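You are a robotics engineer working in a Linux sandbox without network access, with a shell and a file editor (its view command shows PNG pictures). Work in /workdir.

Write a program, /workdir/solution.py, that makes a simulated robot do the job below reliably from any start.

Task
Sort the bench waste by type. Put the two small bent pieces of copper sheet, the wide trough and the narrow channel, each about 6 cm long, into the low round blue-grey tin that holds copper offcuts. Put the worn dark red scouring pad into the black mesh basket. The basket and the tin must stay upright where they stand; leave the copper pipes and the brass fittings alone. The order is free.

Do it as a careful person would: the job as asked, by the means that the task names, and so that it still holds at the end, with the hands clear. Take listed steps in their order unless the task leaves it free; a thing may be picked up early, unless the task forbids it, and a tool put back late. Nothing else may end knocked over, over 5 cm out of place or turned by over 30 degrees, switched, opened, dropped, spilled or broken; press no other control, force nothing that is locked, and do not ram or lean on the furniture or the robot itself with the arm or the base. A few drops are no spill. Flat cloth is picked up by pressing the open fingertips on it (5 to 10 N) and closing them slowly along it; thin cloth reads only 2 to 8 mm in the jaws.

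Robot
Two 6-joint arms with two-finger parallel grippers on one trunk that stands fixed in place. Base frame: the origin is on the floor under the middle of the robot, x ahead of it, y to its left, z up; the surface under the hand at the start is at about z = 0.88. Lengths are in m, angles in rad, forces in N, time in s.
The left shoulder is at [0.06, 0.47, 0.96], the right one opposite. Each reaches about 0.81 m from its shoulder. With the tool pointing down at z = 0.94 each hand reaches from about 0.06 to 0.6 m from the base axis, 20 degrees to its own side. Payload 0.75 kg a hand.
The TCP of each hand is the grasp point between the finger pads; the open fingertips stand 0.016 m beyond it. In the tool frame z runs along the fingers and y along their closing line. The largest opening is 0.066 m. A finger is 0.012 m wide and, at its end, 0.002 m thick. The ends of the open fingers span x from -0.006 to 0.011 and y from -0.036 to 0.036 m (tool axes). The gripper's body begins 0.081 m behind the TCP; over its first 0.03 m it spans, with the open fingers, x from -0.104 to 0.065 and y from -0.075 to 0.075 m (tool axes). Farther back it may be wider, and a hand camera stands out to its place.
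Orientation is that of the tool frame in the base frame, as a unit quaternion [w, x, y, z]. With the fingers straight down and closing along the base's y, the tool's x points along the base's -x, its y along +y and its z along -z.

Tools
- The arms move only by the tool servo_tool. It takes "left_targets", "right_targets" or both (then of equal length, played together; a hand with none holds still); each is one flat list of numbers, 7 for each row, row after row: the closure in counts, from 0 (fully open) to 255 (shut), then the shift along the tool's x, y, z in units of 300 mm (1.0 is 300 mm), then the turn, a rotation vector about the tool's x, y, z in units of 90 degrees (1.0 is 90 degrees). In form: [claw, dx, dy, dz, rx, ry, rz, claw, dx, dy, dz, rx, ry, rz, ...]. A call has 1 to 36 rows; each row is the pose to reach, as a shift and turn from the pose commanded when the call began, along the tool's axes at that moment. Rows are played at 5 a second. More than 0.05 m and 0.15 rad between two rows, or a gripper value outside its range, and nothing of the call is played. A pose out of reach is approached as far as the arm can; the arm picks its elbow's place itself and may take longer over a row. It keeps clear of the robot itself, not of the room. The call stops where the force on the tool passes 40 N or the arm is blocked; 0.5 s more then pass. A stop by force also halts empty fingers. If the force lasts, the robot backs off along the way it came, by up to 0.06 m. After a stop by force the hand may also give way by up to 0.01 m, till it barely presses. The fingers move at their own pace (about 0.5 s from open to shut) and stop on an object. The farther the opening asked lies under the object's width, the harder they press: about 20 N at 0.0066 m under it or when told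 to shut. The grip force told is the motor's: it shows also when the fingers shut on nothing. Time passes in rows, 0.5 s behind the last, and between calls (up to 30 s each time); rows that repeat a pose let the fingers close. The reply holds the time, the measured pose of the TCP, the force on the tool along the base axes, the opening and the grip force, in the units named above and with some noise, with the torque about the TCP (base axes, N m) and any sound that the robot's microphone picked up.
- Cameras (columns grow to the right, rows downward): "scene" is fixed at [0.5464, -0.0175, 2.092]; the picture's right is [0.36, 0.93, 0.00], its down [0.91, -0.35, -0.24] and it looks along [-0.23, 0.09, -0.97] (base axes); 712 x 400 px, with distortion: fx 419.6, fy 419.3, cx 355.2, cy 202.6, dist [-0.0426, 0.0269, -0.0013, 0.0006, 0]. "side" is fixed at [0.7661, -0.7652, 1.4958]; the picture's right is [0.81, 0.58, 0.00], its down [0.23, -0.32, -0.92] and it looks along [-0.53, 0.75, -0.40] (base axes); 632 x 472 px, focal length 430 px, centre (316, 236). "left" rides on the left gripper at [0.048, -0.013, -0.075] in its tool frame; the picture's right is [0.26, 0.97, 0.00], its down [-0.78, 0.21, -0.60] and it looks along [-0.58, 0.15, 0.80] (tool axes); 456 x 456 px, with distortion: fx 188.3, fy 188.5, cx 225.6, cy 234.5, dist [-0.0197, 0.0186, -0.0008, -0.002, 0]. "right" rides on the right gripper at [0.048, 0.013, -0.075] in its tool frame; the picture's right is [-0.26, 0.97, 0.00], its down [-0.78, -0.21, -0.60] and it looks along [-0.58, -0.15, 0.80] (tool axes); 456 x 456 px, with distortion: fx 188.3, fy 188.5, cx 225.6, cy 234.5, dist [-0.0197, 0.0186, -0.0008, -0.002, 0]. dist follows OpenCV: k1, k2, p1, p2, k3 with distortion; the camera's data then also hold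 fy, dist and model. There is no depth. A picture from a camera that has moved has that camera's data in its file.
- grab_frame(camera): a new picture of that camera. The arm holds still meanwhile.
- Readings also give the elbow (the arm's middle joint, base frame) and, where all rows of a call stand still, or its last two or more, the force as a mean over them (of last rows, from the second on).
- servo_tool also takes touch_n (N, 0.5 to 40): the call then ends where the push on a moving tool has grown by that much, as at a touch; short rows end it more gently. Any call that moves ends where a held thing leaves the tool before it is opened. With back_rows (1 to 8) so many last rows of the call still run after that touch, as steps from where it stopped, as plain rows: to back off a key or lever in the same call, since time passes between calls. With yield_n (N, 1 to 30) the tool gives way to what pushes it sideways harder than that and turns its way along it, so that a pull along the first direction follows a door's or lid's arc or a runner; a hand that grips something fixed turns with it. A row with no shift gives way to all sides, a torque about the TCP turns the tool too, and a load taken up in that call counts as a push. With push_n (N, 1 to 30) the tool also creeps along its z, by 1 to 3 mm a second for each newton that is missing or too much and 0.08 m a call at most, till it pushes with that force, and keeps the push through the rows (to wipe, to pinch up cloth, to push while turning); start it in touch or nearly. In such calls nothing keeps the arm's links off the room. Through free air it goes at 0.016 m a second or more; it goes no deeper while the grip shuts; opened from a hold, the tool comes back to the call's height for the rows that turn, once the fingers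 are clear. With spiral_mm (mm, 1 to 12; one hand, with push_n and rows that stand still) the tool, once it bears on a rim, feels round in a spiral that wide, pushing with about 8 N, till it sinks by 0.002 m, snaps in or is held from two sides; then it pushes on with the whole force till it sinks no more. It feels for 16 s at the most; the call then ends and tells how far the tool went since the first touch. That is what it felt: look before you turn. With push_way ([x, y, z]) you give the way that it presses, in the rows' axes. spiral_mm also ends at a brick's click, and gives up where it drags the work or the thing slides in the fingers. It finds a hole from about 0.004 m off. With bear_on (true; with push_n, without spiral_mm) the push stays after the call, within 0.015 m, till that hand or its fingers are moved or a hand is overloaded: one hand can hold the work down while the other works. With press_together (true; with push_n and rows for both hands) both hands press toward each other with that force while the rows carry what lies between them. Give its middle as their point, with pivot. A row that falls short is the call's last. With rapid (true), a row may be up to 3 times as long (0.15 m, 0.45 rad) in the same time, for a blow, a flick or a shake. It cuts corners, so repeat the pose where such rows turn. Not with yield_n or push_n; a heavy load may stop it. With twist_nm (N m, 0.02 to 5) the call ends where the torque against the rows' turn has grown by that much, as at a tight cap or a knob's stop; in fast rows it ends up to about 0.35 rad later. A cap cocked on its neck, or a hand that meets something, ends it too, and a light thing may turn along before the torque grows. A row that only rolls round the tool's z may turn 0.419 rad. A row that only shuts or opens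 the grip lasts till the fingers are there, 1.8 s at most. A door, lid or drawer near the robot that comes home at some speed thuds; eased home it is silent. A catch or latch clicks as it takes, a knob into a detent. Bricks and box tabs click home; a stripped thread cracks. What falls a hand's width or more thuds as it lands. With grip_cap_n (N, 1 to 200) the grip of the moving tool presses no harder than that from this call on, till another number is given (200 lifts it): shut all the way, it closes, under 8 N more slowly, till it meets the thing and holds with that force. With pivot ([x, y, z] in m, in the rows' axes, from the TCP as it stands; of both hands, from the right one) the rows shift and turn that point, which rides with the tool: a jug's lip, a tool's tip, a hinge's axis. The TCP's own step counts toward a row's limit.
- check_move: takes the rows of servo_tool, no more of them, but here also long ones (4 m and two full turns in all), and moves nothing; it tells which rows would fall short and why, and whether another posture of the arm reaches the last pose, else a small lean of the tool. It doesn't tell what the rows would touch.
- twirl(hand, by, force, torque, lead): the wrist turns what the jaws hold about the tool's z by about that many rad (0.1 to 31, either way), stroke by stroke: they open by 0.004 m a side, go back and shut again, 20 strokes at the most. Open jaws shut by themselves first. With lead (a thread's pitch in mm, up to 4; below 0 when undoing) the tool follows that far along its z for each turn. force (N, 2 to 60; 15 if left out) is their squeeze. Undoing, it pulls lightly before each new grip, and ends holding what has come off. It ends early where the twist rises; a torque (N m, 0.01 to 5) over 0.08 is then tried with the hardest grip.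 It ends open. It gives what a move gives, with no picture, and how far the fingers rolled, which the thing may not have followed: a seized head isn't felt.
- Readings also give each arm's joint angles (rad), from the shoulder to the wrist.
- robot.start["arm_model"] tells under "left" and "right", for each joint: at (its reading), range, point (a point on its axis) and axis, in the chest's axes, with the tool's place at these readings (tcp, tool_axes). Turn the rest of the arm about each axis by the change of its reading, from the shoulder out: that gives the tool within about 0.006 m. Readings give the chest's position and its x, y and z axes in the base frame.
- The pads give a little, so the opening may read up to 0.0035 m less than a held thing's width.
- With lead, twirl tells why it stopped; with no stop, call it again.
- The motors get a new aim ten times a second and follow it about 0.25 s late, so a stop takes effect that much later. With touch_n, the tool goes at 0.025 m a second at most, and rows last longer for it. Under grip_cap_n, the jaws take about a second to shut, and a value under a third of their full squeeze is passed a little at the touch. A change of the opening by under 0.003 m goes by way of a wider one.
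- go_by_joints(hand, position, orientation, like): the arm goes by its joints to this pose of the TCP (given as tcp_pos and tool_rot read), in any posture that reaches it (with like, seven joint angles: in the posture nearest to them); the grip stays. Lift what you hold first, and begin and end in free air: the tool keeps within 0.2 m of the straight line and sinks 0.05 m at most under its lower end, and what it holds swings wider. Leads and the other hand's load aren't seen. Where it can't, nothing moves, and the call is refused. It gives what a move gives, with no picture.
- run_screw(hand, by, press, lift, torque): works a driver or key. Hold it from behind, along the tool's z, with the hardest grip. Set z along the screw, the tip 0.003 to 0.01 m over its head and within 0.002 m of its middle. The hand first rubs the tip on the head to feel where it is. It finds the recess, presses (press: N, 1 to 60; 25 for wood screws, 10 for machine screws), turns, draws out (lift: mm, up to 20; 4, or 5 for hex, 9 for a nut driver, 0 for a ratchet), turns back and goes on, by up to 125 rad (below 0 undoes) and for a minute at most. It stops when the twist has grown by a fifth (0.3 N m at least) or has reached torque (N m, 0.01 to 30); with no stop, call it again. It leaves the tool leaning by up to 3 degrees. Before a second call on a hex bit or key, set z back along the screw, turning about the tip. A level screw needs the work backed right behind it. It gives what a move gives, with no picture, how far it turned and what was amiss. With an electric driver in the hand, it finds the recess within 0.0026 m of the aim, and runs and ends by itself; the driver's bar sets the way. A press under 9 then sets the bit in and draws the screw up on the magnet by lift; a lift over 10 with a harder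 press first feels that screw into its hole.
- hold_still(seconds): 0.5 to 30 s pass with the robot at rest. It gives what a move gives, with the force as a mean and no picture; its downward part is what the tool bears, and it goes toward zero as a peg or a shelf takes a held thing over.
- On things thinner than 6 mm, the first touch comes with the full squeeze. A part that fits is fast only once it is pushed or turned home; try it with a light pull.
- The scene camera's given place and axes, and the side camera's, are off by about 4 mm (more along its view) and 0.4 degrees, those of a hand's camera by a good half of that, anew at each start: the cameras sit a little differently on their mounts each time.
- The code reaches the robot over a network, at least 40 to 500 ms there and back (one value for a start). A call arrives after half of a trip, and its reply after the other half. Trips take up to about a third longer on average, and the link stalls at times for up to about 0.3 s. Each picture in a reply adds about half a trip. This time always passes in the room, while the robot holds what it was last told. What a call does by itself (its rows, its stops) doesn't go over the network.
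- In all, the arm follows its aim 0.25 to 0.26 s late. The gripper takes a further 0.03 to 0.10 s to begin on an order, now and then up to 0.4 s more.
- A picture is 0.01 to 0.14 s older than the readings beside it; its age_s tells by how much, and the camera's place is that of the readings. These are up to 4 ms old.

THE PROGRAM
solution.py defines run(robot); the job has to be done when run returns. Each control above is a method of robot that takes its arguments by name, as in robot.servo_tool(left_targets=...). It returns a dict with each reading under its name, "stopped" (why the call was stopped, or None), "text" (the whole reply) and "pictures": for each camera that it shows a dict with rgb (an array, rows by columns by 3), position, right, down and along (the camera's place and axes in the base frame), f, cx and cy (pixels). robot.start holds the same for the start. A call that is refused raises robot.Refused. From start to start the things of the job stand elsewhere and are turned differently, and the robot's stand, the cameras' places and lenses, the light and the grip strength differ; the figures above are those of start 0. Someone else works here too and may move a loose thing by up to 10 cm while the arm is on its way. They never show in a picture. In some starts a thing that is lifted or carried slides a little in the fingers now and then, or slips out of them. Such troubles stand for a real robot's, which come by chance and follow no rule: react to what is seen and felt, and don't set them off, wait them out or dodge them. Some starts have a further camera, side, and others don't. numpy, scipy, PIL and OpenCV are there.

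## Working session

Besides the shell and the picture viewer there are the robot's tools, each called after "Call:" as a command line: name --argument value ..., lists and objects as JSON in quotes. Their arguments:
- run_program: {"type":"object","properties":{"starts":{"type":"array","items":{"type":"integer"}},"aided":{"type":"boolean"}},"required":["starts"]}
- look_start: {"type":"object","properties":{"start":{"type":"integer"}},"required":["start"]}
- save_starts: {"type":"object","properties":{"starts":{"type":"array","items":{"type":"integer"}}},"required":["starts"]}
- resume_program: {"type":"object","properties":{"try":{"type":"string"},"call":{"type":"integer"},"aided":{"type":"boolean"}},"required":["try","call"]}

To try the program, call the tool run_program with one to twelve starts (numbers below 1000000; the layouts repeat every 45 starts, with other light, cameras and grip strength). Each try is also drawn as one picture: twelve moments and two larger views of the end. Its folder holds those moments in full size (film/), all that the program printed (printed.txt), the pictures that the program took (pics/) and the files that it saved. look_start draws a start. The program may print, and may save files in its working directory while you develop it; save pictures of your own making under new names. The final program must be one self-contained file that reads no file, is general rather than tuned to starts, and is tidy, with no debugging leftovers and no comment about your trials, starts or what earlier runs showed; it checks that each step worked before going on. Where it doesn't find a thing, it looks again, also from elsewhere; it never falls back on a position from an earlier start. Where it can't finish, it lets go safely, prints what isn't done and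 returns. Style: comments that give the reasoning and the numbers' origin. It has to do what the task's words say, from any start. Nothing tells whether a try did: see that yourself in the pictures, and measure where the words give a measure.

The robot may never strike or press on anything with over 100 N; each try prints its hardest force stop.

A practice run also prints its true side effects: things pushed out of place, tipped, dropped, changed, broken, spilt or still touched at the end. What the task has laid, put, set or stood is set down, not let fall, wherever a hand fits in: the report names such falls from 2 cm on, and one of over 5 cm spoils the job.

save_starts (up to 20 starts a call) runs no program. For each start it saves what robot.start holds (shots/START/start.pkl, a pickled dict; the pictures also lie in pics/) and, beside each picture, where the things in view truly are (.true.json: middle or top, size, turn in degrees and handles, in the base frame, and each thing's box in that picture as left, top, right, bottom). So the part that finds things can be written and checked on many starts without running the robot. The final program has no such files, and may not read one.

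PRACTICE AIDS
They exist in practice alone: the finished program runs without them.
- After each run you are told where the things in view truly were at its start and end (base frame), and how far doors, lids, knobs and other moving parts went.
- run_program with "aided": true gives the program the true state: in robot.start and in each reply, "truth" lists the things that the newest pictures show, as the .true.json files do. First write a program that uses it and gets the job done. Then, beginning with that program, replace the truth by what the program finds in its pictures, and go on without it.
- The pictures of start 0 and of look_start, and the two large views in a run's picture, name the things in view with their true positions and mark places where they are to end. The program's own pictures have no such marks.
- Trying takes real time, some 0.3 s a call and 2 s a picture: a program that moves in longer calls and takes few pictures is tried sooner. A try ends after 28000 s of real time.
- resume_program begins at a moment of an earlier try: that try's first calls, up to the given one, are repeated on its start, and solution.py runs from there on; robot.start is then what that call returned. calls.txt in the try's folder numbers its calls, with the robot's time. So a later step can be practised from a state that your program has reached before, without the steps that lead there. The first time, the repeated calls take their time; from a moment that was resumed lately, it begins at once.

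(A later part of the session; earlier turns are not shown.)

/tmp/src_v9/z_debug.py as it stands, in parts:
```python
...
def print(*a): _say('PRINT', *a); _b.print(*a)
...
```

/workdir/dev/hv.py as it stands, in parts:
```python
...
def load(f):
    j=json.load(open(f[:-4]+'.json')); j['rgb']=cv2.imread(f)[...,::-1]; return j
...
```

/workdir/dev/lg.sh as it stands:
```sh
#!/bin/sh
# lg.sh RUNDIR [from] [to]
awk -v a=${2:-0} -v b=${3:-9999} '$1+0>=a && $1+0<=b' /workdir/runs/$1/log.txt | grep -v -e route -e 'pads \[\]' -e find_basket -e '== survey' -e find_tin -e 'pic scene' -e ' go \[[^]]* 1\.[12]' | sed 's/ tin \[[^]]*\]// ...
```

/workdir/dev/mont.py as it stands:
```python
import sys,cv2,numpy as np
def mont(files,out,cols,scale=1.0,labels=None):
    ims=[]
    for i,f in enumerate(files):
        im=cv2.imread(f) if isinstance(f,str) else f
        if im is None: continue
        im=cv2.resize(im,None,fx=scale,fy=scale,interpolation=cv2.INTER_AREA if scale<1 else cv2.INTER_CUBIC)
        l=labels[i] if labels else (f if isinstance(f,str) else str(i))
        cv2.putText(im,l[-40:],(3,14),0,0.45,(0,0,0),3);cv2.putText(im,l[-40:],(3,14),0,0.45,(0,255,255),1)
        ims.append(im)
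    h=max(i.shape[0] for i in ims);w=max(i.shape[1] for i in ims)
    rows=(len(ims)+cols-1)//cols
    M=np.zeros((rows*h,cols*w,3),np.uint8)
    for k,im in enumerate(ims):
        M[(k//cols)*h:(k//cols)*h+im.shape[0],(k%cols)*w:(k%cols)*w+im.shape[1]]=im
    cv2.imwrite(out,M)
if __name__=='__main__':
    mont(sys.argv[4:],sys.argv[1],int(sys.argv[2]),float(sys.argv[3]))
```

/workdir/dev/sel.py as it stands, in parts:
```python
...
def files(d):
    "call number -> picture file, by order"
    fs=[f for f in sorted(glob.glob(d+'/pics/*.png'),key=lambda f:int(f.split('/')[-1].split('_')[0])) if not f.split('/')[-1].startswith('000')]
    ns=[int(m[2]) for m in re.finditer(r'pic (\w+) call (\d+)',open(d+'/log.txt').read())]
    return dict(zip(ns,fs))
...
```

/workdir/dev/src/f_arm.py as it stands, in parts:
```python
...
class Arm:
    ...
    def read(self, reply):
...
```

```bash
cd /workdir; grep -n -E "STOP|== carry|PRINT|r jaws|r ease|in_hand|r land" runs/056_start321/log.txt | cut -c1-170 | sed -n 1,150p
```

```text
30: 34.2 == carry pad(0.2746 -0.1593 a173 s0.83) Touch(left c0.02 tilt45 hd-97 d0.515 gap0.066 q[-1.17  0.67  1.3  -0.72  0.58  1.03])
41: 60.5 PRINT Carrying the pad: forced.
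42: 60.5 PRINT Carrying the pad: forced.
43: 60.5 PRINT Carrying the pad: forced.
44: 60.5 PRINT Carrying the pad: forced.
58: 78.6 PRINT Looking again: the pad was not delivered.
100:129.3 == carry pad(0.2715 -0.1640 a0 s0.83) Touch(left c0.03 tilt45 hd-90 d0.542 gap0.066 q[-1.09  0.77  1.12 -0.6   0.61  0.86])
107:151.9 PRINT Looking again: the pad was not delivered.
152:204.2 == carry pad(0.2770 -0.1826 a43 s0.84) Touch(left c0.02 tilt45 hd-47 d0.537 gap0.066 q[-1.31  0.75  1.16  0.63  0.61 -0.91])
156:221.3   in_hand [True, 0.003] 
199:289.2 == carry pad(0.3152 0.4317 a98 s0.76) Touch(left c0.02 tilt38 hd-82 d0.294 gap0.066 q[ 0.44 -0.    2.32 -0.7   1.15  2.27])
206:311.9 PRINT Looking again: the pad was not delivered.
229:346.6 r land [ 0.492 -0.121  0.882] low 0.870 897.7 893.9 889.2 887.0 882.4 881.8 881.8 881.7 F [-1. -2.  4.]
230:346.6 == carry trough(0.4879 -0.1199 a135 s1.00) Touch(right c0.04 tilt22 hd-35 d0.551 gap0.054 q[ 0.82  0.73  1.05 -0.39  1.33  1.52])
231:349.3 r jaws [ 0.495 -0.119  0.882] F [-5. -5. -3.] g 0.0247 0.0
232:349.3 STOP call 149 stopped in row 5 (right hand): the held thing left the tool; the commanded pose is now the measured one
233:351.0 r jaws [ 0.495 -0.119  0.885] F [5. 5. 4.] g 0.0002 32.8
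236:353.2   in_hand [True, -0.013] 
244:360.4 PRINT Carrying the trough: forced.
246:360.4   in_hand [True, -0.012] 
247:360.4 PRINT Carrying the trough: forced.
249:360.4   in_hand [True, -0.012] 
250:360.4 PRINT Carrying the trough: forced.
252:360.4   in_hand [True, -0.012] 
253:360.4 PRINT Carrying the trough: forced.
259:370.4 STOP call 162 stopped in row 6 (right hand): the held thing left the tool; the commanded pose is now the measured one
261:370.4 PRINT Putting the trough back: stopped in row 6 (right hand): the held thing left the tool; the commanded pose is now the measured one.
266:378.4 r jaws [ 0.494 -0.117  0.895] F [8. 9. 2.] g 0.0542 0.1
267:378.4 PRINT Looking again: the trough was not delivered.
291:412.8 r land [ 0.422 -0.32   0.881] low 0.868 894.0 889.9 886.4 881.9 880.8 880.8 880.7 F [-8. -4.  2.]
292:412.8 == carry trough(0.4202 -0.3216 a130 s1.00) Touch(right c0.00 tilt0 hd-230 d0.412 gap0.051 q[ 0.4   0.23  1.84  0.    1.07 -1.87])
293:423.2 r jaws [ 0.426 -0.319  0.889] F [-10.  -4.   8.] g 0.0002 26.1
296:425.0   in_hand [True, 0.012] 
300:429.3 PRINT Carrying the trough: forced.
302:429.3   in_hand [False, 0.000] 
306:438.6 r jaws [ 0.423 -0.32   0.892] F [3. 0. 4.] g 0.0512 0.0
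307:438.6 PRINT Looking again: the trough was not delivered.
328:472.9 r land [ 0.555 -0.239  0.881] low 0.869 897.3 895.0 890.5 885.7 884.3 880.8 880.7 880.7 880.7 F [-0.  1.  9.]
329:472.9 == carry channel(0.5486 -0.2363 a140 s1.00) Touch(right c0.01 tilt12 hd-40 d0.543 gap0.051 q[ 0.52  0.67  1.12 -0.2   1.28  1.27])
330:476.5 r jaws [ 0.557 -0.238  0.88 ] F [-3. -1.  9.] g 0.0148 32.6
332:478.6 PRINT Carrying the channel: forced.
333:478.6 PRINT Carrying the channel: forced.
334:478.6 PRINT Carrying the channel: forced.
340:484.1   in_hand [True, -0.003] 
342:492.8 r land [ 0.267 -0.432  0.9  ] low 0.902 916.3 912.2 907.2 904.1 899.5 F [-2.  0.  4.]
343:494.6 r jaws [ 0.266 -0.431  0.898] F [-2. -2.  3.] g 0.027 0.1
364:521.0 r land [ 0.429 -0.31   0.881] low 0.868 894.6 889.0 884.9 882.6 881.1 881.1 881.0 F [-10.  -4.  -1.]
365:521.0 == carry trough(0.4302 -0.3116 a130 s1.00) Touch(right c0.00 tilt0 hd-50 d0.426 gap0.051 q[0.4  0.27 1.78 0.   1.09 1.27])
366:526.0 r jaws [ 0.434 -0.309  0.889] F [ 2. -0. 11.] g 0.0 18.3
369:527.9   in_hand [True, -0.001] 
374:531.2   in_hand [False, -0.000] 
375:531.2 PRINT Carrying the trough: it has slipped out.
377:531.2   in_hand [False, -0.000] 
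381:539.5 r jaws [ 0.431 -0.312  0.89 ] F [4. 3. 5.] g 0.051 0.0
382:539.5 PRINT Looking again: the trough was not delivered.
403:570.2 r land [ 0.437 -0.302  0.883] low 0.869 894.0 888.8 885.6 883.3 883.3 883.3 883.2 F [-6.  0.  6.]
404:570.2 == carry trough(0.4402 -0.3026 a130 s1.00) Touch(right c0.01 tilt12 hd-230 d0.449 gap0.051 q[ 0.32  0.35  1.67  0.21  1.21 -2.03])
405:580.8 r jaws [ 0.438 -0.302  0.891] F [-3. -2.  1.] g 0.0001 1.2
406:580.8 STOP call 258 stopped in row 12 (right hand): the held thing left the tool; the commanded pose is now the measured one
407:582.3 r jaws [ 0.438 -0.302  0.891] F [-2. -1. -0.] g 0.0001 0.6
410:584.1   in_hand [False, 0.013] 
414:590.0 r jaws [ 0.442 -0.298  0.894] F [-1.  1.  4.] g 0.0509 0.1
415:590.0 PRINT Looking again: the trough was not delivered.
438:621.6 == carry pad(0.3810 0.4355 a90 s0.82) Touch(left c0.02 tilt45 hd-90 d0.342 gap0.066 q[ 0.43  0.19  2.14 -0.73  1.3   2.38])
442:639.0   in_hand [True, 0.001] 
483:697.4 r land [ 0.451 -0.307  0.882] low 0.870 896.4 893.4 889.7 885.0 882.5 882.4 882.3 882.0 F [6. 7. 8.]
484:697.4 == carry trough(0.4464 -0.3043 a130 s1.00) Touch(right c0.02 tilt22 hd-50 d0.424 gap0.051 q[ 0.58  0.29  1.79 -0.44  1.06  1.67])
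485:706.0 r jaws [ 0.453 -0.309  0.887] F [-6. -4. 11.] g 0.0202 32.9
486:707.8 r jaws [ 0.453 -0.308  0.885] F [-4. -4.  3.] g 0.028 0.4
487:717.9 r ease 884.7 884.4 884.4 884.4 884.5 884.3 884.7 886.4 888.5
488:720.1 r jaws [ 0.453 -0.307  0.891] F [ 2.  1. -6.] g 0.0 26.1
491:722.0   in_hand [True, -0.001] 
496:725.9   in_hand [False, 0.000] 
497:725.9 PRINT Carrying the trough: it has slipped out.
499:725.9   in_hand [False, -0.000] 
503:734.6 r jaws [ 0.449 -0.306  0.893] F [-3. -2.  1.] g 0.0509 0.1
504:734.6 PRINT Looking again: the trough was not delivered.
525:761.0 r land [ 0.383 -0.347  0.881] low 0.868 894.4 890.8 888.0 883.9 881.0 881.0 880.9 880.8 F [-8. -3.  9.]
526:761.0 == carry trough(0.3807 -0.3473 a135 s1.00) Touch(right c0.00 tilt0 hd-45 d0.370 gap0.051 q[0.36 0.1  2.02 0.   1.02 1.14])
527:776.8 r jaws [ 0.385 -0.347  0.885] F [-3. -1. 10.] g 0.0212 33.1
528:778.4 r jaws [ 0.385 -0.347  0.883] F [2. 1. 8.] g 0.0296 0.3
529:788.5 r ease 883.4 883.4 883.4 883.3 883.5 883.5 883.4 884.6 886.5
530:790.7 r jaws [ 0.385 -0.347  0.889] F [10.  3. -1.] g 0.0003 25.6
533:792.6   in_hand [True, 0.004] 
538:795.6   in_hand [False, 0.000] 
539:795.6 PRINT Carrying the trough: it has slipped out.
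541:795.6   in_hand [False, 0.000] 
545:803.7 r jaws [ 0.383 -0.346  0.893] F [1. 2. 4.] g 0.0509 0.0
546:803.7 PRINT Looking again: the trough was not delivered.
567:829.2 r land [ 0.398 -0.345  0.883] low 0.870 894.3 890.6 887.2 884.1 882.9 882.8 882.5 F [0. 3. 7.]
568:829.2 == carry trough(0.3949 -0.3433 a130 s1.00) Touch(right c0.02 tilt22 hd-50 d0.362 gap0.051 q[ 0.57  0.11  2.06 -0.46  0.98  1.71])
569:834.5 r jaws [ 0.402 -0.345  0.891] F [-7. -6.  8.] g 0.0002 13.4
572:836.3   in_hand [False, 0.019] 
576:842.4 r jaws [ 0.4   -0.343  0.893] F [-1. -1.  3.] g 0.0512 0.1
577:842.4 PRINT Looking again: the trough was not delivered.
597:870.9 r land [ 0.404 -0.325  0.886] low 0.870 894.6 891.5 887.7 886.4 886.4 886.3 F [-4.  0.  3.]
598:870.9 == carry trough(0.4027 -0.3296 a130 s1.00) Touch(right c0.04 tilt22 hd-230 d0.418 gap0.051 q[ 0.21  0.28  1.81  0.36  1.26 -2.21])
599:874.8 r jaws [ 0.407 -0.324  0.894] F [1. 0. 2.] g 0.0 23.8
600:874.8 STOP call 398 stopped in row 12 (right hand): the held thing left the tool; the commanded pose is now the measured one
601:876.3 r jaws [ 0.407 -0.324  0.894] F [2. 0. 1.] g 0.0 24.5
604:878.1   in_hand [False, 0.000] 
608:884.7 r jaws [ 0.4   -0.328  0.894] F [-2. -1.  4.] g 0.0508 0.1
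609:884.7 PRINT Looking again: the trough was not delivered.
629:914.9 r land [ 0.418 -0.34   0.885] low 0.872 894.7 891.1 887.8 885.6 885.4 885.3 885.2 F [-2.  1. 10.]
630:914.9 == carry trough(0.4127 -0.3344 a130 s1.00) Touch(right c0.06 tilt37 hd-50 d0.370 gap0.051 q[ 0.7   0.21  2.02 -0.76  1.06  2.01])
631:919.0 r jaws [ 0.42  -0.341  0.889] F [-6. -4.  9.] g 0.0208 32.4
632:920.6 r jaws [ 0.417 -0.34   0.886] F [-2. -0.  5.] g 0.0288 0.6
633:929.5 r ease 885.5 885.4 885.3 885.3 885.3 885.3 885.4 888.0
634:932.4 r jaws [ 0.42  -0.34   0.894] F [ 1.  1. -1.] g 0.0 25.1
637:934.0   in_hand [True, 0.020] 
642:938.2   in_hand [False, -0.000] 
643:938.2 PRINT Carrying the trough: it has slipped out.
645:938.2   in_hand [False, -0.000] 
649:947.4 r jaws [ 0.416 -0.342  0.896] F [ 0. -2.  3.] g 0.0511 0.2
650:947.4 PRINT Looking again: the trough was not delivered.
671:975.1 r land [ 0.411 -0.312  0.888] low 0.871 894.7 889.9 888.6 888.6 888.4 F [ 5. -0.  9.]
672:975.1 == carry trough(0.4150 -0.3170 a130 s1.00) Touch(right c0.07 tilt30 hd-220 d0.455 gap0.054 q[ 0.2   0.41  1.64  0.41  1.44 -2.37])
673:985.5 r jaws [ 0.411 -0.31   0.896] F [ 0. -0.  2.] g 0.0 23.1
674:985.5 STOP call 451 stopped in row 12 (right hand): the held thing left the tool; the commanded pose is now the measured one
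675:986.9 r jaws [ 0.411 -0.31   0.896] F [0. 1. 1.] g 0.0 22.9
678:988.6   in_hand [False, 0.000] 
682:994.8 r jaws [ 0.412 -0.316  0.896] F [-2.  0.  5.] g 0.0545 0.6
683:994.8 PRINT Looking again: the trough was not delivered.
703:1029.9 r land [ 0.435 -0.29   0.889] low 0.871 897.8 894.0 890.5 888.8 888.7 888.7 888.6 F [ 4. -0.  9.]
704:1029.9 == carry trough(0.4335 -0.2946 a135 s1.00) Touch(right c0.08 tilt30 hd-215 d0.484 gap0.054 q[ 0.25  0.5   1.49  0.39  1.51 -2.37])
705:1043.1 r jaws [ 0.437 -0.292  0.892] F [-2. -4.  8.] g 0.0208 30.4
706:1044.7 r jaws [ 0.436 -0.291  0.89 ] F [2. 0. 6.] g 0.029 0.2
707:1052.1 r ease 890.0 890.2 890.3 890.1 890.1 890.4 892.1
708:1054.4 r jaws [ 0.437 -0.291  0.896] F [16.  3.  2.] g 0.0 26.0
711:1056.0   in_hand [False, 0.000] 
715:1063.0 r jaws [ 0.434 -0.29   0.893] F [-5. -2. -1.] g 0.0539 0.1
716:1063.0 PRINT Looking again: the trough was not delivered.
736:1094.3 r land [ 0.468 -0.263  0.881] low 0.868 894.5 890.0 889.7 884.9 881.6 881.1 881.0 880.8 F [10.  5. 13.]
737:1094.3 == carry trough(0.4635 -0.2648 a130 s1.00) Touch(right c0.00 tilt0 hd-50 d0.473 gap0.051 q[0.47 0.42 1.55 0.   1.18 1.34])
738:1097.6 r jaws [ 0.469 -0.262  0.884] F [2. 2. 4.] g 0.0177 8.9
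739:1097.6 STOP call 504 stopped in row 9 (right hand): the force on the tool passed its limit at 40 N (the readings are from after the stop); the commanded pose is now t
740:1099.2 r jaws [ 0.47  -0.263  0.889] F [3. 1. 5.] g 0.0001 25.3
743:1101.1   in_hand [True, -0.003] 
749:1105.9   in_hand [False, -0.000] 
750:1105.9 PRINT Carrying the trough: it has slipped out.
752:1105.9   in_hand [False, -0.000] 
757:1115.5 r jaws [ 0.466 -0.266  0.891] F [4. 2. 6.] g 0.0512 0.0
758:1115.5 PRINT Looking again: the trough was not delivered.
779:1146.3 r land [ 0.479 -0.257  0.881] low 0.868 892.3 889.8 883.8 882.6 881.1 881.0 881.0 880.9 F [-8. -3.  7.]
780:1146.3 == carry trough(0.4752 -0.2596 a130 s1.00) Touch(right c0.00 tilt0 hd-230 d0.484 gap0.051 q[ 0.47  0.45  1.49  0.    1.2  -1.79])
781:1150.8 r jaws [ 0.482 -0.257  0.888] F [-0. -0. 11.] g 0.0 25.0
784:1152.7   in_hand [True, 0.011] 
790:1158.8   in_hand [False, 0.000] 
791:1158.8 PRINT Carrying the trough: it has slipped out.
793:1158.8   in_hand [False, 0.000] 
```

View /workdir/runs/056_start321/film.png

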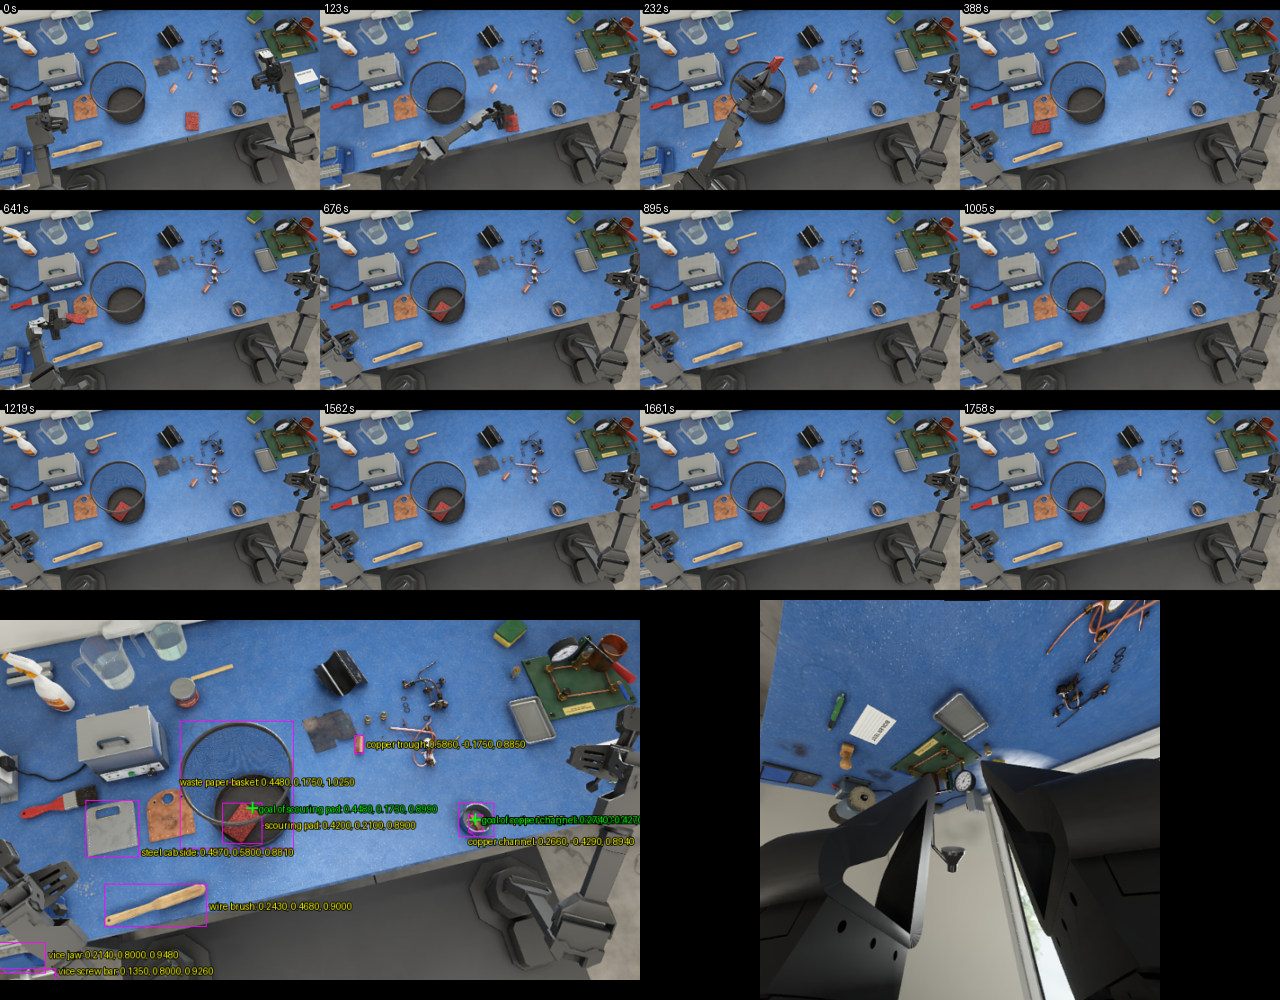

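```bash
cd /workdir; cat dev/at.py; sh dev/lg.sh 056_start321 505 600 | cut -c1-200; grep -n "pic scene" runs/056_start321/log.txt | awk '{print $1,$2,$6,$7,$8,$9,$10}' | awk 'NR%3==0' | head -60
```

```text
# at.py cols size run:call ...  -> montage of whole pictures
import sys,glob;sys.path.insert(0,'/workdir/dev')
import cv2
from sel import files;from mont import mont
ims=[];L=[];S=int(sys.argv[2])
for a in sys.argv[3:]:
    r,ns=a.split(':');F=files('/workdir/runs/'+r.replace('s','_start'))
    for n in ns.split(','):
        im=cv2.imread(F[int(n)]);ims.append(cv2.resize(im,(S,S*im.shape[0]//im.shape[1]),interpolation=cv2.INTER_AREA));L.append(r+':'+n)
mont(ims,'/workdir/view/a.png',int(sys.argv[1]),1,L)
506.5 r go [ 0.438 -0.308 0.962] err [ 3. -4. -4.] F [-1. -1. 4.] g 0.0509 
506.5 pic right call 224 trough [0.433, -0.308, 0.885] channel [0.266, -0.429, 0.894]
506.5 pieces [trough(0.4290 -0.3120 a130 s0.97), channel(0.4245 -0.3405 a35 s0.13)] 1.2s
506.5 plan_grip Touch(right c0.00 tilt0 hd-50 d0.424 gap0.051) 
509.9 r go [ 0.433 -0.309 0.915] err [-1. 1. -0.] F [ 2. -0. 5.] g 0.0509 
509.9 pic right call 226 trough [0.433, -0.308, 0.885] channel [0.266, -0.429, 0.894]
509.9 pieces [trough(0.4305 -0.3120 a130 s0.97), channel(0.4620 -0.3330 a0 s0.21)] 1.0s
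509.9 plan_grip Touch(right c0.00 tilt0 hd-50 d0.426 gap0.051) 
513.4 r go [ 0.431 -0.309 0.895] err [-1. 1. 2.] F [-6. -3. 3.] g 0.0509 
521.0 r land [ 0.429 -0.31 0.881] low 0.868 894.6 889.0 884.9 882.6 881.1 881.1 881.0 F [-10. -4. -1.]
521.0 == carry trough(0.4302 -0.3116 a130 s1.00) Touch(right c0.00 tilt0 hd-50 d0.426 gap0.051)
526.0 r jaws [ 0.434 -0.309 0.889] F [ 2. -0. 11.] g 0.0 18.3
527.9 r go [ 0.437 -0.307 0.952] err [-2. -1. -4.] F [ 9. 3. -5.] g 0.0 
527.9 pic right call 236 trough [0.443, -0.301, 0.885] channel [0.266, -0.429, 0.894]
527.9 in_hand [True, -0.001] 
527.9 == put_in_tin
531.2 r go [ 0.282 -0.432 0.968] err [-3. 0. -2.] F [11. 3. 2.] g 0.0 
531.2 pic right call 238 trough [0.443, -0.301, 0.885] channel [0.266, -0.429, 0.894]
531.2 tin_below [[ 0.269 -0.427 0.88 ], 0.839] 
531.2 in_hand [False, -0.000] 
531.2 PRINT Carrying the trough: it has slipped out.
531.2 pic right call 239 trough [0.443, -0.301, 0.885] channel [0.266, -0.429, 0.894]
531.2 in_hand [False, -0.000] 
531.2 == put_back trough(0.4302 -0.3116 a130 s1.00) Touch(right c0.00 tilt0 hd-50 d0.426 gap0.051)
535.5 r go [ 0.439 -0.308 0.968] err [2. 1. 2.] F [-12. -6. -3.] g 0.0 
537.7 r go [ 0.432 -0.311 0.893] err [ 0. -1. -0.] F [1. 0. 5.] g 0.0 
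539.5 r jaws [ 0.431 -0.312 0.89 ] F [4. 3. 5.] g 0.051 0.0
539.5 PRINT Looking again: the trough was not delivered.
541.4 r go [ 0.435 -0.31 0.948] err [-1. -0. -2.] F [ 2. 1. -8.] g 0.051 
545.2 tin_differs False 
545.2 pieces [trough(0.4375 -0.3000 a130 s0.82), channel(0.2275 0.5825 a110 s0.52)] 1.0s
545.2 pads [pad(0.3750 0.4425 a84 s0.82)] 
545.2 plan_grip Touch(right c0.02 tilt12 hd-230 d0.447 gap0.051) 
545.2 == come_down trough(0.4375 -0.3000 a130 s1.00) Touch(right c0.02 tilt12 hd-230 d0.447 gap0.051)
556.0 r go [ 0.445 -0.301 0.96 ] err [ 2. -5. -7.] F [ 0. -1. 6.] g 0.0512 
556.0 pic right call 248 trough [0.443, -0.301, 0.885] channel [0.266, -0.429, 0.894]
556.0 pieces [trough(0.4390 -0.3030 a130 s0.99), channel(0.4630 -0.3300 a105 s0.17)] 1.0s
556.0 plan_grip Touch(right c0.01 tilt12 hd-230 d0.447 gap0.051) 
559.4 r go [ 0.445 -0.298 0.919] err [2. 2. 3.] F [-13. -5. -2.] g 0.0512 
559.4 pic right call 250 trough [0.443, -0.301, 0.885] channel [0.266, -0.429, 0.894]
559.4 pieces [trough(0.4405 -0.3030 a130 s0.99), channel(0.4720 -0.3240 a0 s0.19)] 1.1s
559.4 plan_grip Touch(right c0.01 tilt12 hd-230 d0.449 gap0.051) 
562.9 r go [ 0.44 -0.301 0.894] err [-1. -1. -0.] F [2. 0. 6.] g 0.0512 
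570.2 r land [ 0.437 -0.302 0.883] low 0.869 894.0 888.8 885.6 883.3 883.3 883.3 883.2 F [-6. 0. 6.]
570.2 == carry trough(0.4402 -0.3026 a130 s1.00) Touch(right c0.01 tilt12 hd-230 d0.449 gap0.051)
580.8 r jaws [ 0.438 -0.302 0.891] F [-3. -2. 1.] g 0.0001 1.2
580.8 STOP call 258 stopped in row 12 (right hand): the held thing left the tool
582.3 r jaws [ 0.438 -0.302 0.891] F [-2. -1. -0.] g 0.0001 0.6
584.1 r go [ 0.442 -0.301 0.96 ] err [-1. -0. 5.] F [ 4. 2. -6.] g 0.0001 
584.1 pic right call 261 trough [0.447, -0.298, 0.885] channel [0.266, -0.429, 0.894]
584.1 in_hand [False, 0.013] 
584.1 == put_back trough(0.4402 -0.3026 a130 s1.00) Touch(right c0.01 tilt12 hd-230 d0.449 gap0.051)
586.2 r go [ 0.447 -0.299 0.968] err [ 1. -1. 1.] F [ 2. -1. -6.] g 0.0001 
588.2 r go [ 0.443 -0.299 0.895] err [2. 1. 1.] F [ 2. -0. 6.] g 0.0001 
590.0 r jaws [ 0.442 -0.298 0.894] F [-1. 1. 4.] g 0.0509 0.1
590.0 PRINT Looking again: the trough was not delivered.
591.7 r go [ 0.447 -0.296 0.949] err [-0. 0. -1.] F [10. 2. -4.] g 0.0509 
599.6 pieces [trough(0.4425 -0.2975 a130 s0.84), channel(0.2275 0.5825 a110 s0.52)] 
599.6 pads [pad(0.3750 0.4425 a85 s0.82)] 
599.6 plan_grip Touch(left c0.02 tilt38 hd-95 d0.349 gap0.066) 
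599.6 == come_down pad(0.3750 0.4425 a85 s0.82) Touch(left c0.02 tilt38 hd-95 d0.349 gap0.066)
15: 14.3 6 trough [0.494, -0.111, 0.884]
38: 56.1 23 trough [0.494, -0.111, 0.884]
53: 70.1 29 trough [0.494, -0.111, 0.884]
67: 90.1 38 trough [0.494, -0.111, 0.884]
82:102.0 pic trough [0.494, -0.111, 0.884] tin
110:153.7 pic trough [0.494, -0.111, 0.884] tin
119:166.9 pic trough [0.494, -0.111, 0.884] tin
134:177.8 pic trough [0.494, -0.111, 0.884] tin
160:221.3 pic trough [0.494, -0.111, 0.884] tin
169:235.3 pic trough [0.494, -0.111, 0.884] tin
182:266.6 pic trough [0.494, -0.111, 0.884] tin
238:353.2 pic trough [0.494, -0.118, 0.964] tin
269:380.3 pic trough [0.422, -0.317, 0.885] tin
347:500.1 pic trough [0.433, -0.308, 0.885] tin
430:609.1 pic trough [0.447, -0.298, 0.885] tin
452:649.8 pic trough [0.447, -0.298, 0.885] tin
463:671.9 pic trough [0.447, -0.298, 0.885] tin
550:808.8 pic trough [0.395, -0.336, 0.885] tin
654:952.9 pic trough [0.419, -0.319, 0.885] tin
762:1121.3 pic trough [0.477, -0.253, 0.885] tin
874:1281.5 pic trough [0.51, -0.23, 0.885] tin
981:1459.5 pic trough [0.533, -0.214, 0.885] tin
1085:1604.8 pic trough [0.571, -0.186, 0.885] tin
1192:1756.9 pic trough [0.586, -0.175, 0.885] tin
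```

```bash
cd /workdir; grep -n "pic right" runs/056_start321/log.txt | awk '{printf "%s %s | ", $6,$9 $10 $11} END{print ""}' | cut -c1-3000; python3 dev/at.py 4 400 056s321:224,226,236,238,248,250,261
```

```text
trough 0.884]tin[0.274, | trough 0.884]tin[0.274, | trough 0.963]tin[0.274, | trough 0.963]tin[0.274, | trough 0.963]tin[0.274, | trough 0.963]tin[0.274, | trough 0.962]tin[0.274, | trough 0.885]tin[0.274, | trough 0.885]tin[0.274, | trough 0.885]tin[0.274, | trough 0.885]tin[0.274, | trough 0.885]tin[0.274, | trough 0.885]tin[0.274, | trough 0.885]tin[0.274, | trough 0.885]tin[0.274, | trough 0.885]tin[0.274, | trough 0.885]tin[0.274, | trough 0.885]tin[0.274, | trough 0.885]tin[0.274, | trough 0.885]tin[0.274, | trough 0.885]tin[0.274, | trough 0.885]tin[0.274, | trough 0.885]tin[0.274, | trough 0.885]tin[0.274, | trough 0.885]tin[0.274, | trough 0.885]tin[0.274, | trough 0.885]tin[0.274, | trough 0.885]tin[0.274, | trough 0.885]tin[0.274, | trough 0.885]tin[0.274, | trough 0.885]tin[0.274, | trough 0.885]tin[0.274, | trough 0.885]tin[0.274, | trough 0.885]tin[0.274, | trough 0.885]tin[0.274, | trough 0.885]tin[0.274, | trough 0.885]tin[0.274, | trough 0.885]tin[0.274, | trough 0.885]tin[0.274, | trough 0.885]tin[0.274, | trough 0.885]tin[0.274, | trough 0.885]tin[0.274, | trough 0.885]tin[0.274, | trough 0.885]tin[0.274, | trough 0.885]tin[0.274, | trough 0.885]tin[0.274, | trough 0.885]tin[0.274, | trough 0.885]tin[0.274, | trough 0.885]tin[0.274, | trough 0.885]tin[0.274, | trough 0.885]tin[0.274, | trough 0.885]tin[0.274, | trough 0.885]tin[0.274, | trough 0.885]tin[0.274, | trough 0.885]tin[0.274, | trough 0.885]tin[0.274, | trough 0.885]tin[0.274, | trough 0.885]tin[0.274, | trough 0.885]tin[0.274, | trough 0.885]tin[0.274, | trough 0.885]tin[0.274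, | trough 0.885]tin[0.274, | trough 0.885]tin[0.274, | trough 0.885]tin[0.274, | trough 0.885]tin[0.274, | trough 0.885]tin[0.274, | trough 0.885]tin[0.274, | trough 0.885]tin[0.274, | trough 0.885]tin[0.274, | trough 0.885]tin[0.274, | trough 0.885]tin[0.274, | trough 0.885]tin[0.274, | trough 0.885]tin[0.274, | trough 0.885]tin[0.274, | trough 0.885]tin[0.274, | trough 0.885]tin[0.274, | trough 0.885]tin[0.274, | trough 0.885]tin[0.274, | trough 0.885]tin[0.274, | trough 0.885]tin[0.274, | trough 0.885]tin[0.274, | trough 0.885]tin[0.274, | trough 0.885]tin[0.274, | trough 0.885]tin[0.274, | trough 0.885]tin[0.274, | trough 0.885]tin[0.274, | trough 0.885]tin[0.274, | trough 0.885]tin[0.274, | trough 0.885]tin[0.274, | trough 0.885]tin[0.274, | trough 0.885]tin[0.274, | trough 0.885]tin[0.274, | trough 0.885]tin[0.274, | trough 0.885]tin[0.274, | trough 0.885]tin[0.274, | trough 0.885]tin[0.274, | trough 0.885]tin[0.274, | trough 0.885]tin[0.274, | trough 0.885]tin[0.274, | trough 0.885]tin[0.274, | trough 0.885]tin[0.274, | 
```

View /workdir/view/a.png

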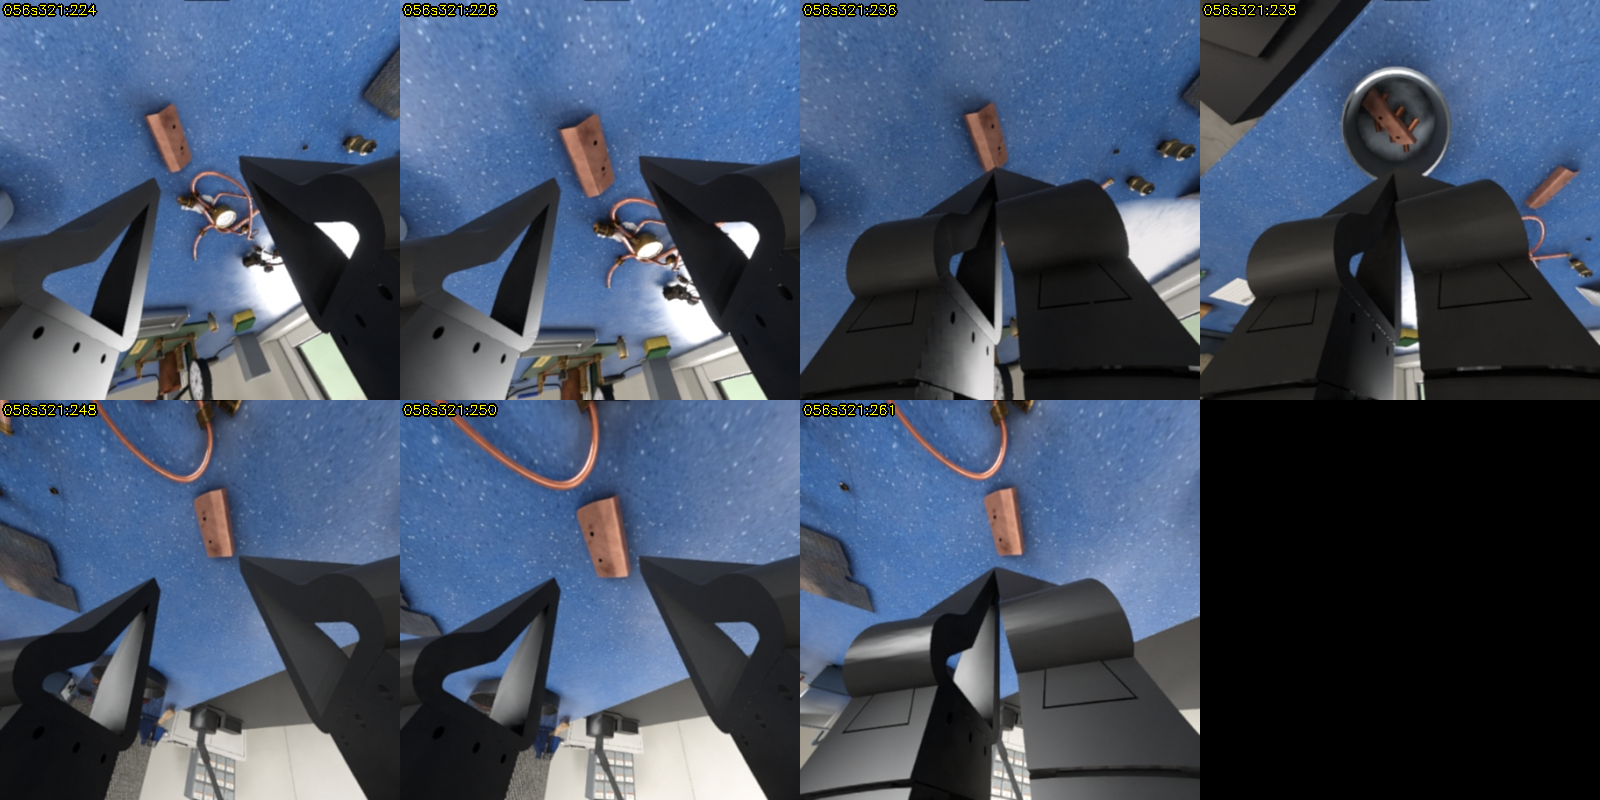

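```bash
cd /workdir; cat > dev/ud.py <<'E'
# grips of a trough whose true middle is at z 0.885 (upside down), with outcome
import re,glob,sys
for f in sorted(glob.glob('/workdir/runs/*/log.txt')):
    L=open(f).read().split('\n'); z=None; out=[]; n_up=0
    for i,l in enumerate(L):
        m=re.search(r'pic .*?trough (\[[^\]]*\])',l)
        if m: p=eval(m.group(1))
        if re.search(r'== carry trough',l) and 'p' in dir():
            if abs(p[2]-0.885)<1e-4:
                gs=[];res='?'
                for l2 in L[i+1:]:
                    if '== survey' in l2: break
                    m=re.search(r'r jaws .* g (\S+)',l2)
                    if m and res=='?': gs.append(m.group(1))
                    m=re.search(r'pic .*?trough (\[[^\]]*\])',l2)
                    if m and res=='?': res='LIFT' if eval(m.group(1))[2]>0.92 else 'no'
                out.append('t%s %s %s'%(re.search(r'tilt(\d+)',l).group(1),'/'.join(gs),res))
    if out: print(f.split('/')[-2],out)
E
python3 dev/ud.py; echo; grep -c "" /dev/null; for f in runs/0[2345]*/log.txt; do grep -l -E "PRINT Carrying the trough: (stopped|it has)" $f; done | wc -l; ls runs/0[2345]*/log.txt | wc -l
```

```text
039_start97 ['t12  no']
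056_start321 ['t0 0.0002 no', 't0 0.0 no', 't12 0.0001/0.0001 no', 't22 0.0202/0.028/0.0 no', 't0 0.0212/0.0296/0.0003 no', 't22 0.0002 no', 't22 0.0/0.0 no', 't37 0.0208/0.0288/0.0 no', 't30 0.0/0.0 no', 't30 0.0208/0.029/0.0 no', 't0 0.0177/0.0001 no', 't0 0.0 no', 't22 0.0 no', 't12 0.0001 no', 't12 0.0213 no', 't22 0.0213/0.0293/0.0 no', 't0 0.0 no', 't30 0.0 no', 't25 0.0/0.0 no', 't12 0.0 no', 't44 0.0 no', 't30 0.0182 no', 't35 0.0185 no']

0
10
167
```

```bash
cd /workdir; python3 - <<'E'
import json,glob
f=sorted(glob.glob('shots/*/pics/*scene.true.json'))[0]
for t in json.load(open(f)) if isinstance(json.load(open(f)),list) else json.load(open(f)).get('things',[]):
    if any(k in t['name'] for k in('trough','channel','tin')): print(t)
E
python3 - <<'E'
import sys;sys.path.insert(0,'/workdir/dev')
import cv2
from sel import files
from mont import mont
F=files('/workdir/runs/056_start321'); import re
L=open('/workdir/runs/056_start321/log.txt').read().split('\n')
calls=[int(re.search(r'call (\d+)',l).group(1)) for l in L if 'pic right' in l]
print(calls[:12])
ims=[]
for n in calls[:3]+[226,250]:
    im=cv2.imread(F[n]); ims.append(cv2.resize(im[80:260,130:330],None,fx=2.5,fy=2.5,interpolation=cv2.INTER_CUBIC))
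mont(ims,'/workdir/view/a.png',3,1,[str(n) for n in calls[:3]+[226,250]])
E
```

```text
{'name': 'copper trough', 'centre': [0.504, -0.043, 0.884], 'size': [0.048, 0.063, 0.01], 'yaw': 49.0, 'tilt': 27, 'foot_top_z': [0.864, 0.904], 'box': [331, 286, 351, 306]}
{'name': 'scrap tin', 'centre': [0.371, -0.274, 0.903], 'size': [0.084, 0.082, 0.045], 'yaw': 46.0, 'tilt': 0, 'foot_top_z': [0.88, 0.925], 'box': [230, 264, 263, 295]}
{'name': 'copper channel', 'centre': [0.572, -0.168, 0.884], 'size': [0.057, 0.029, 0.008], 'yaw': 166.0, 'tilt': 1, 'foot_top_z': [0.879, 0.888], 'box': [302, 325, 314, 345]}
[138, 140, 152, 156, 157, 158, 159, 174, 176, 186, 188, 189]
```

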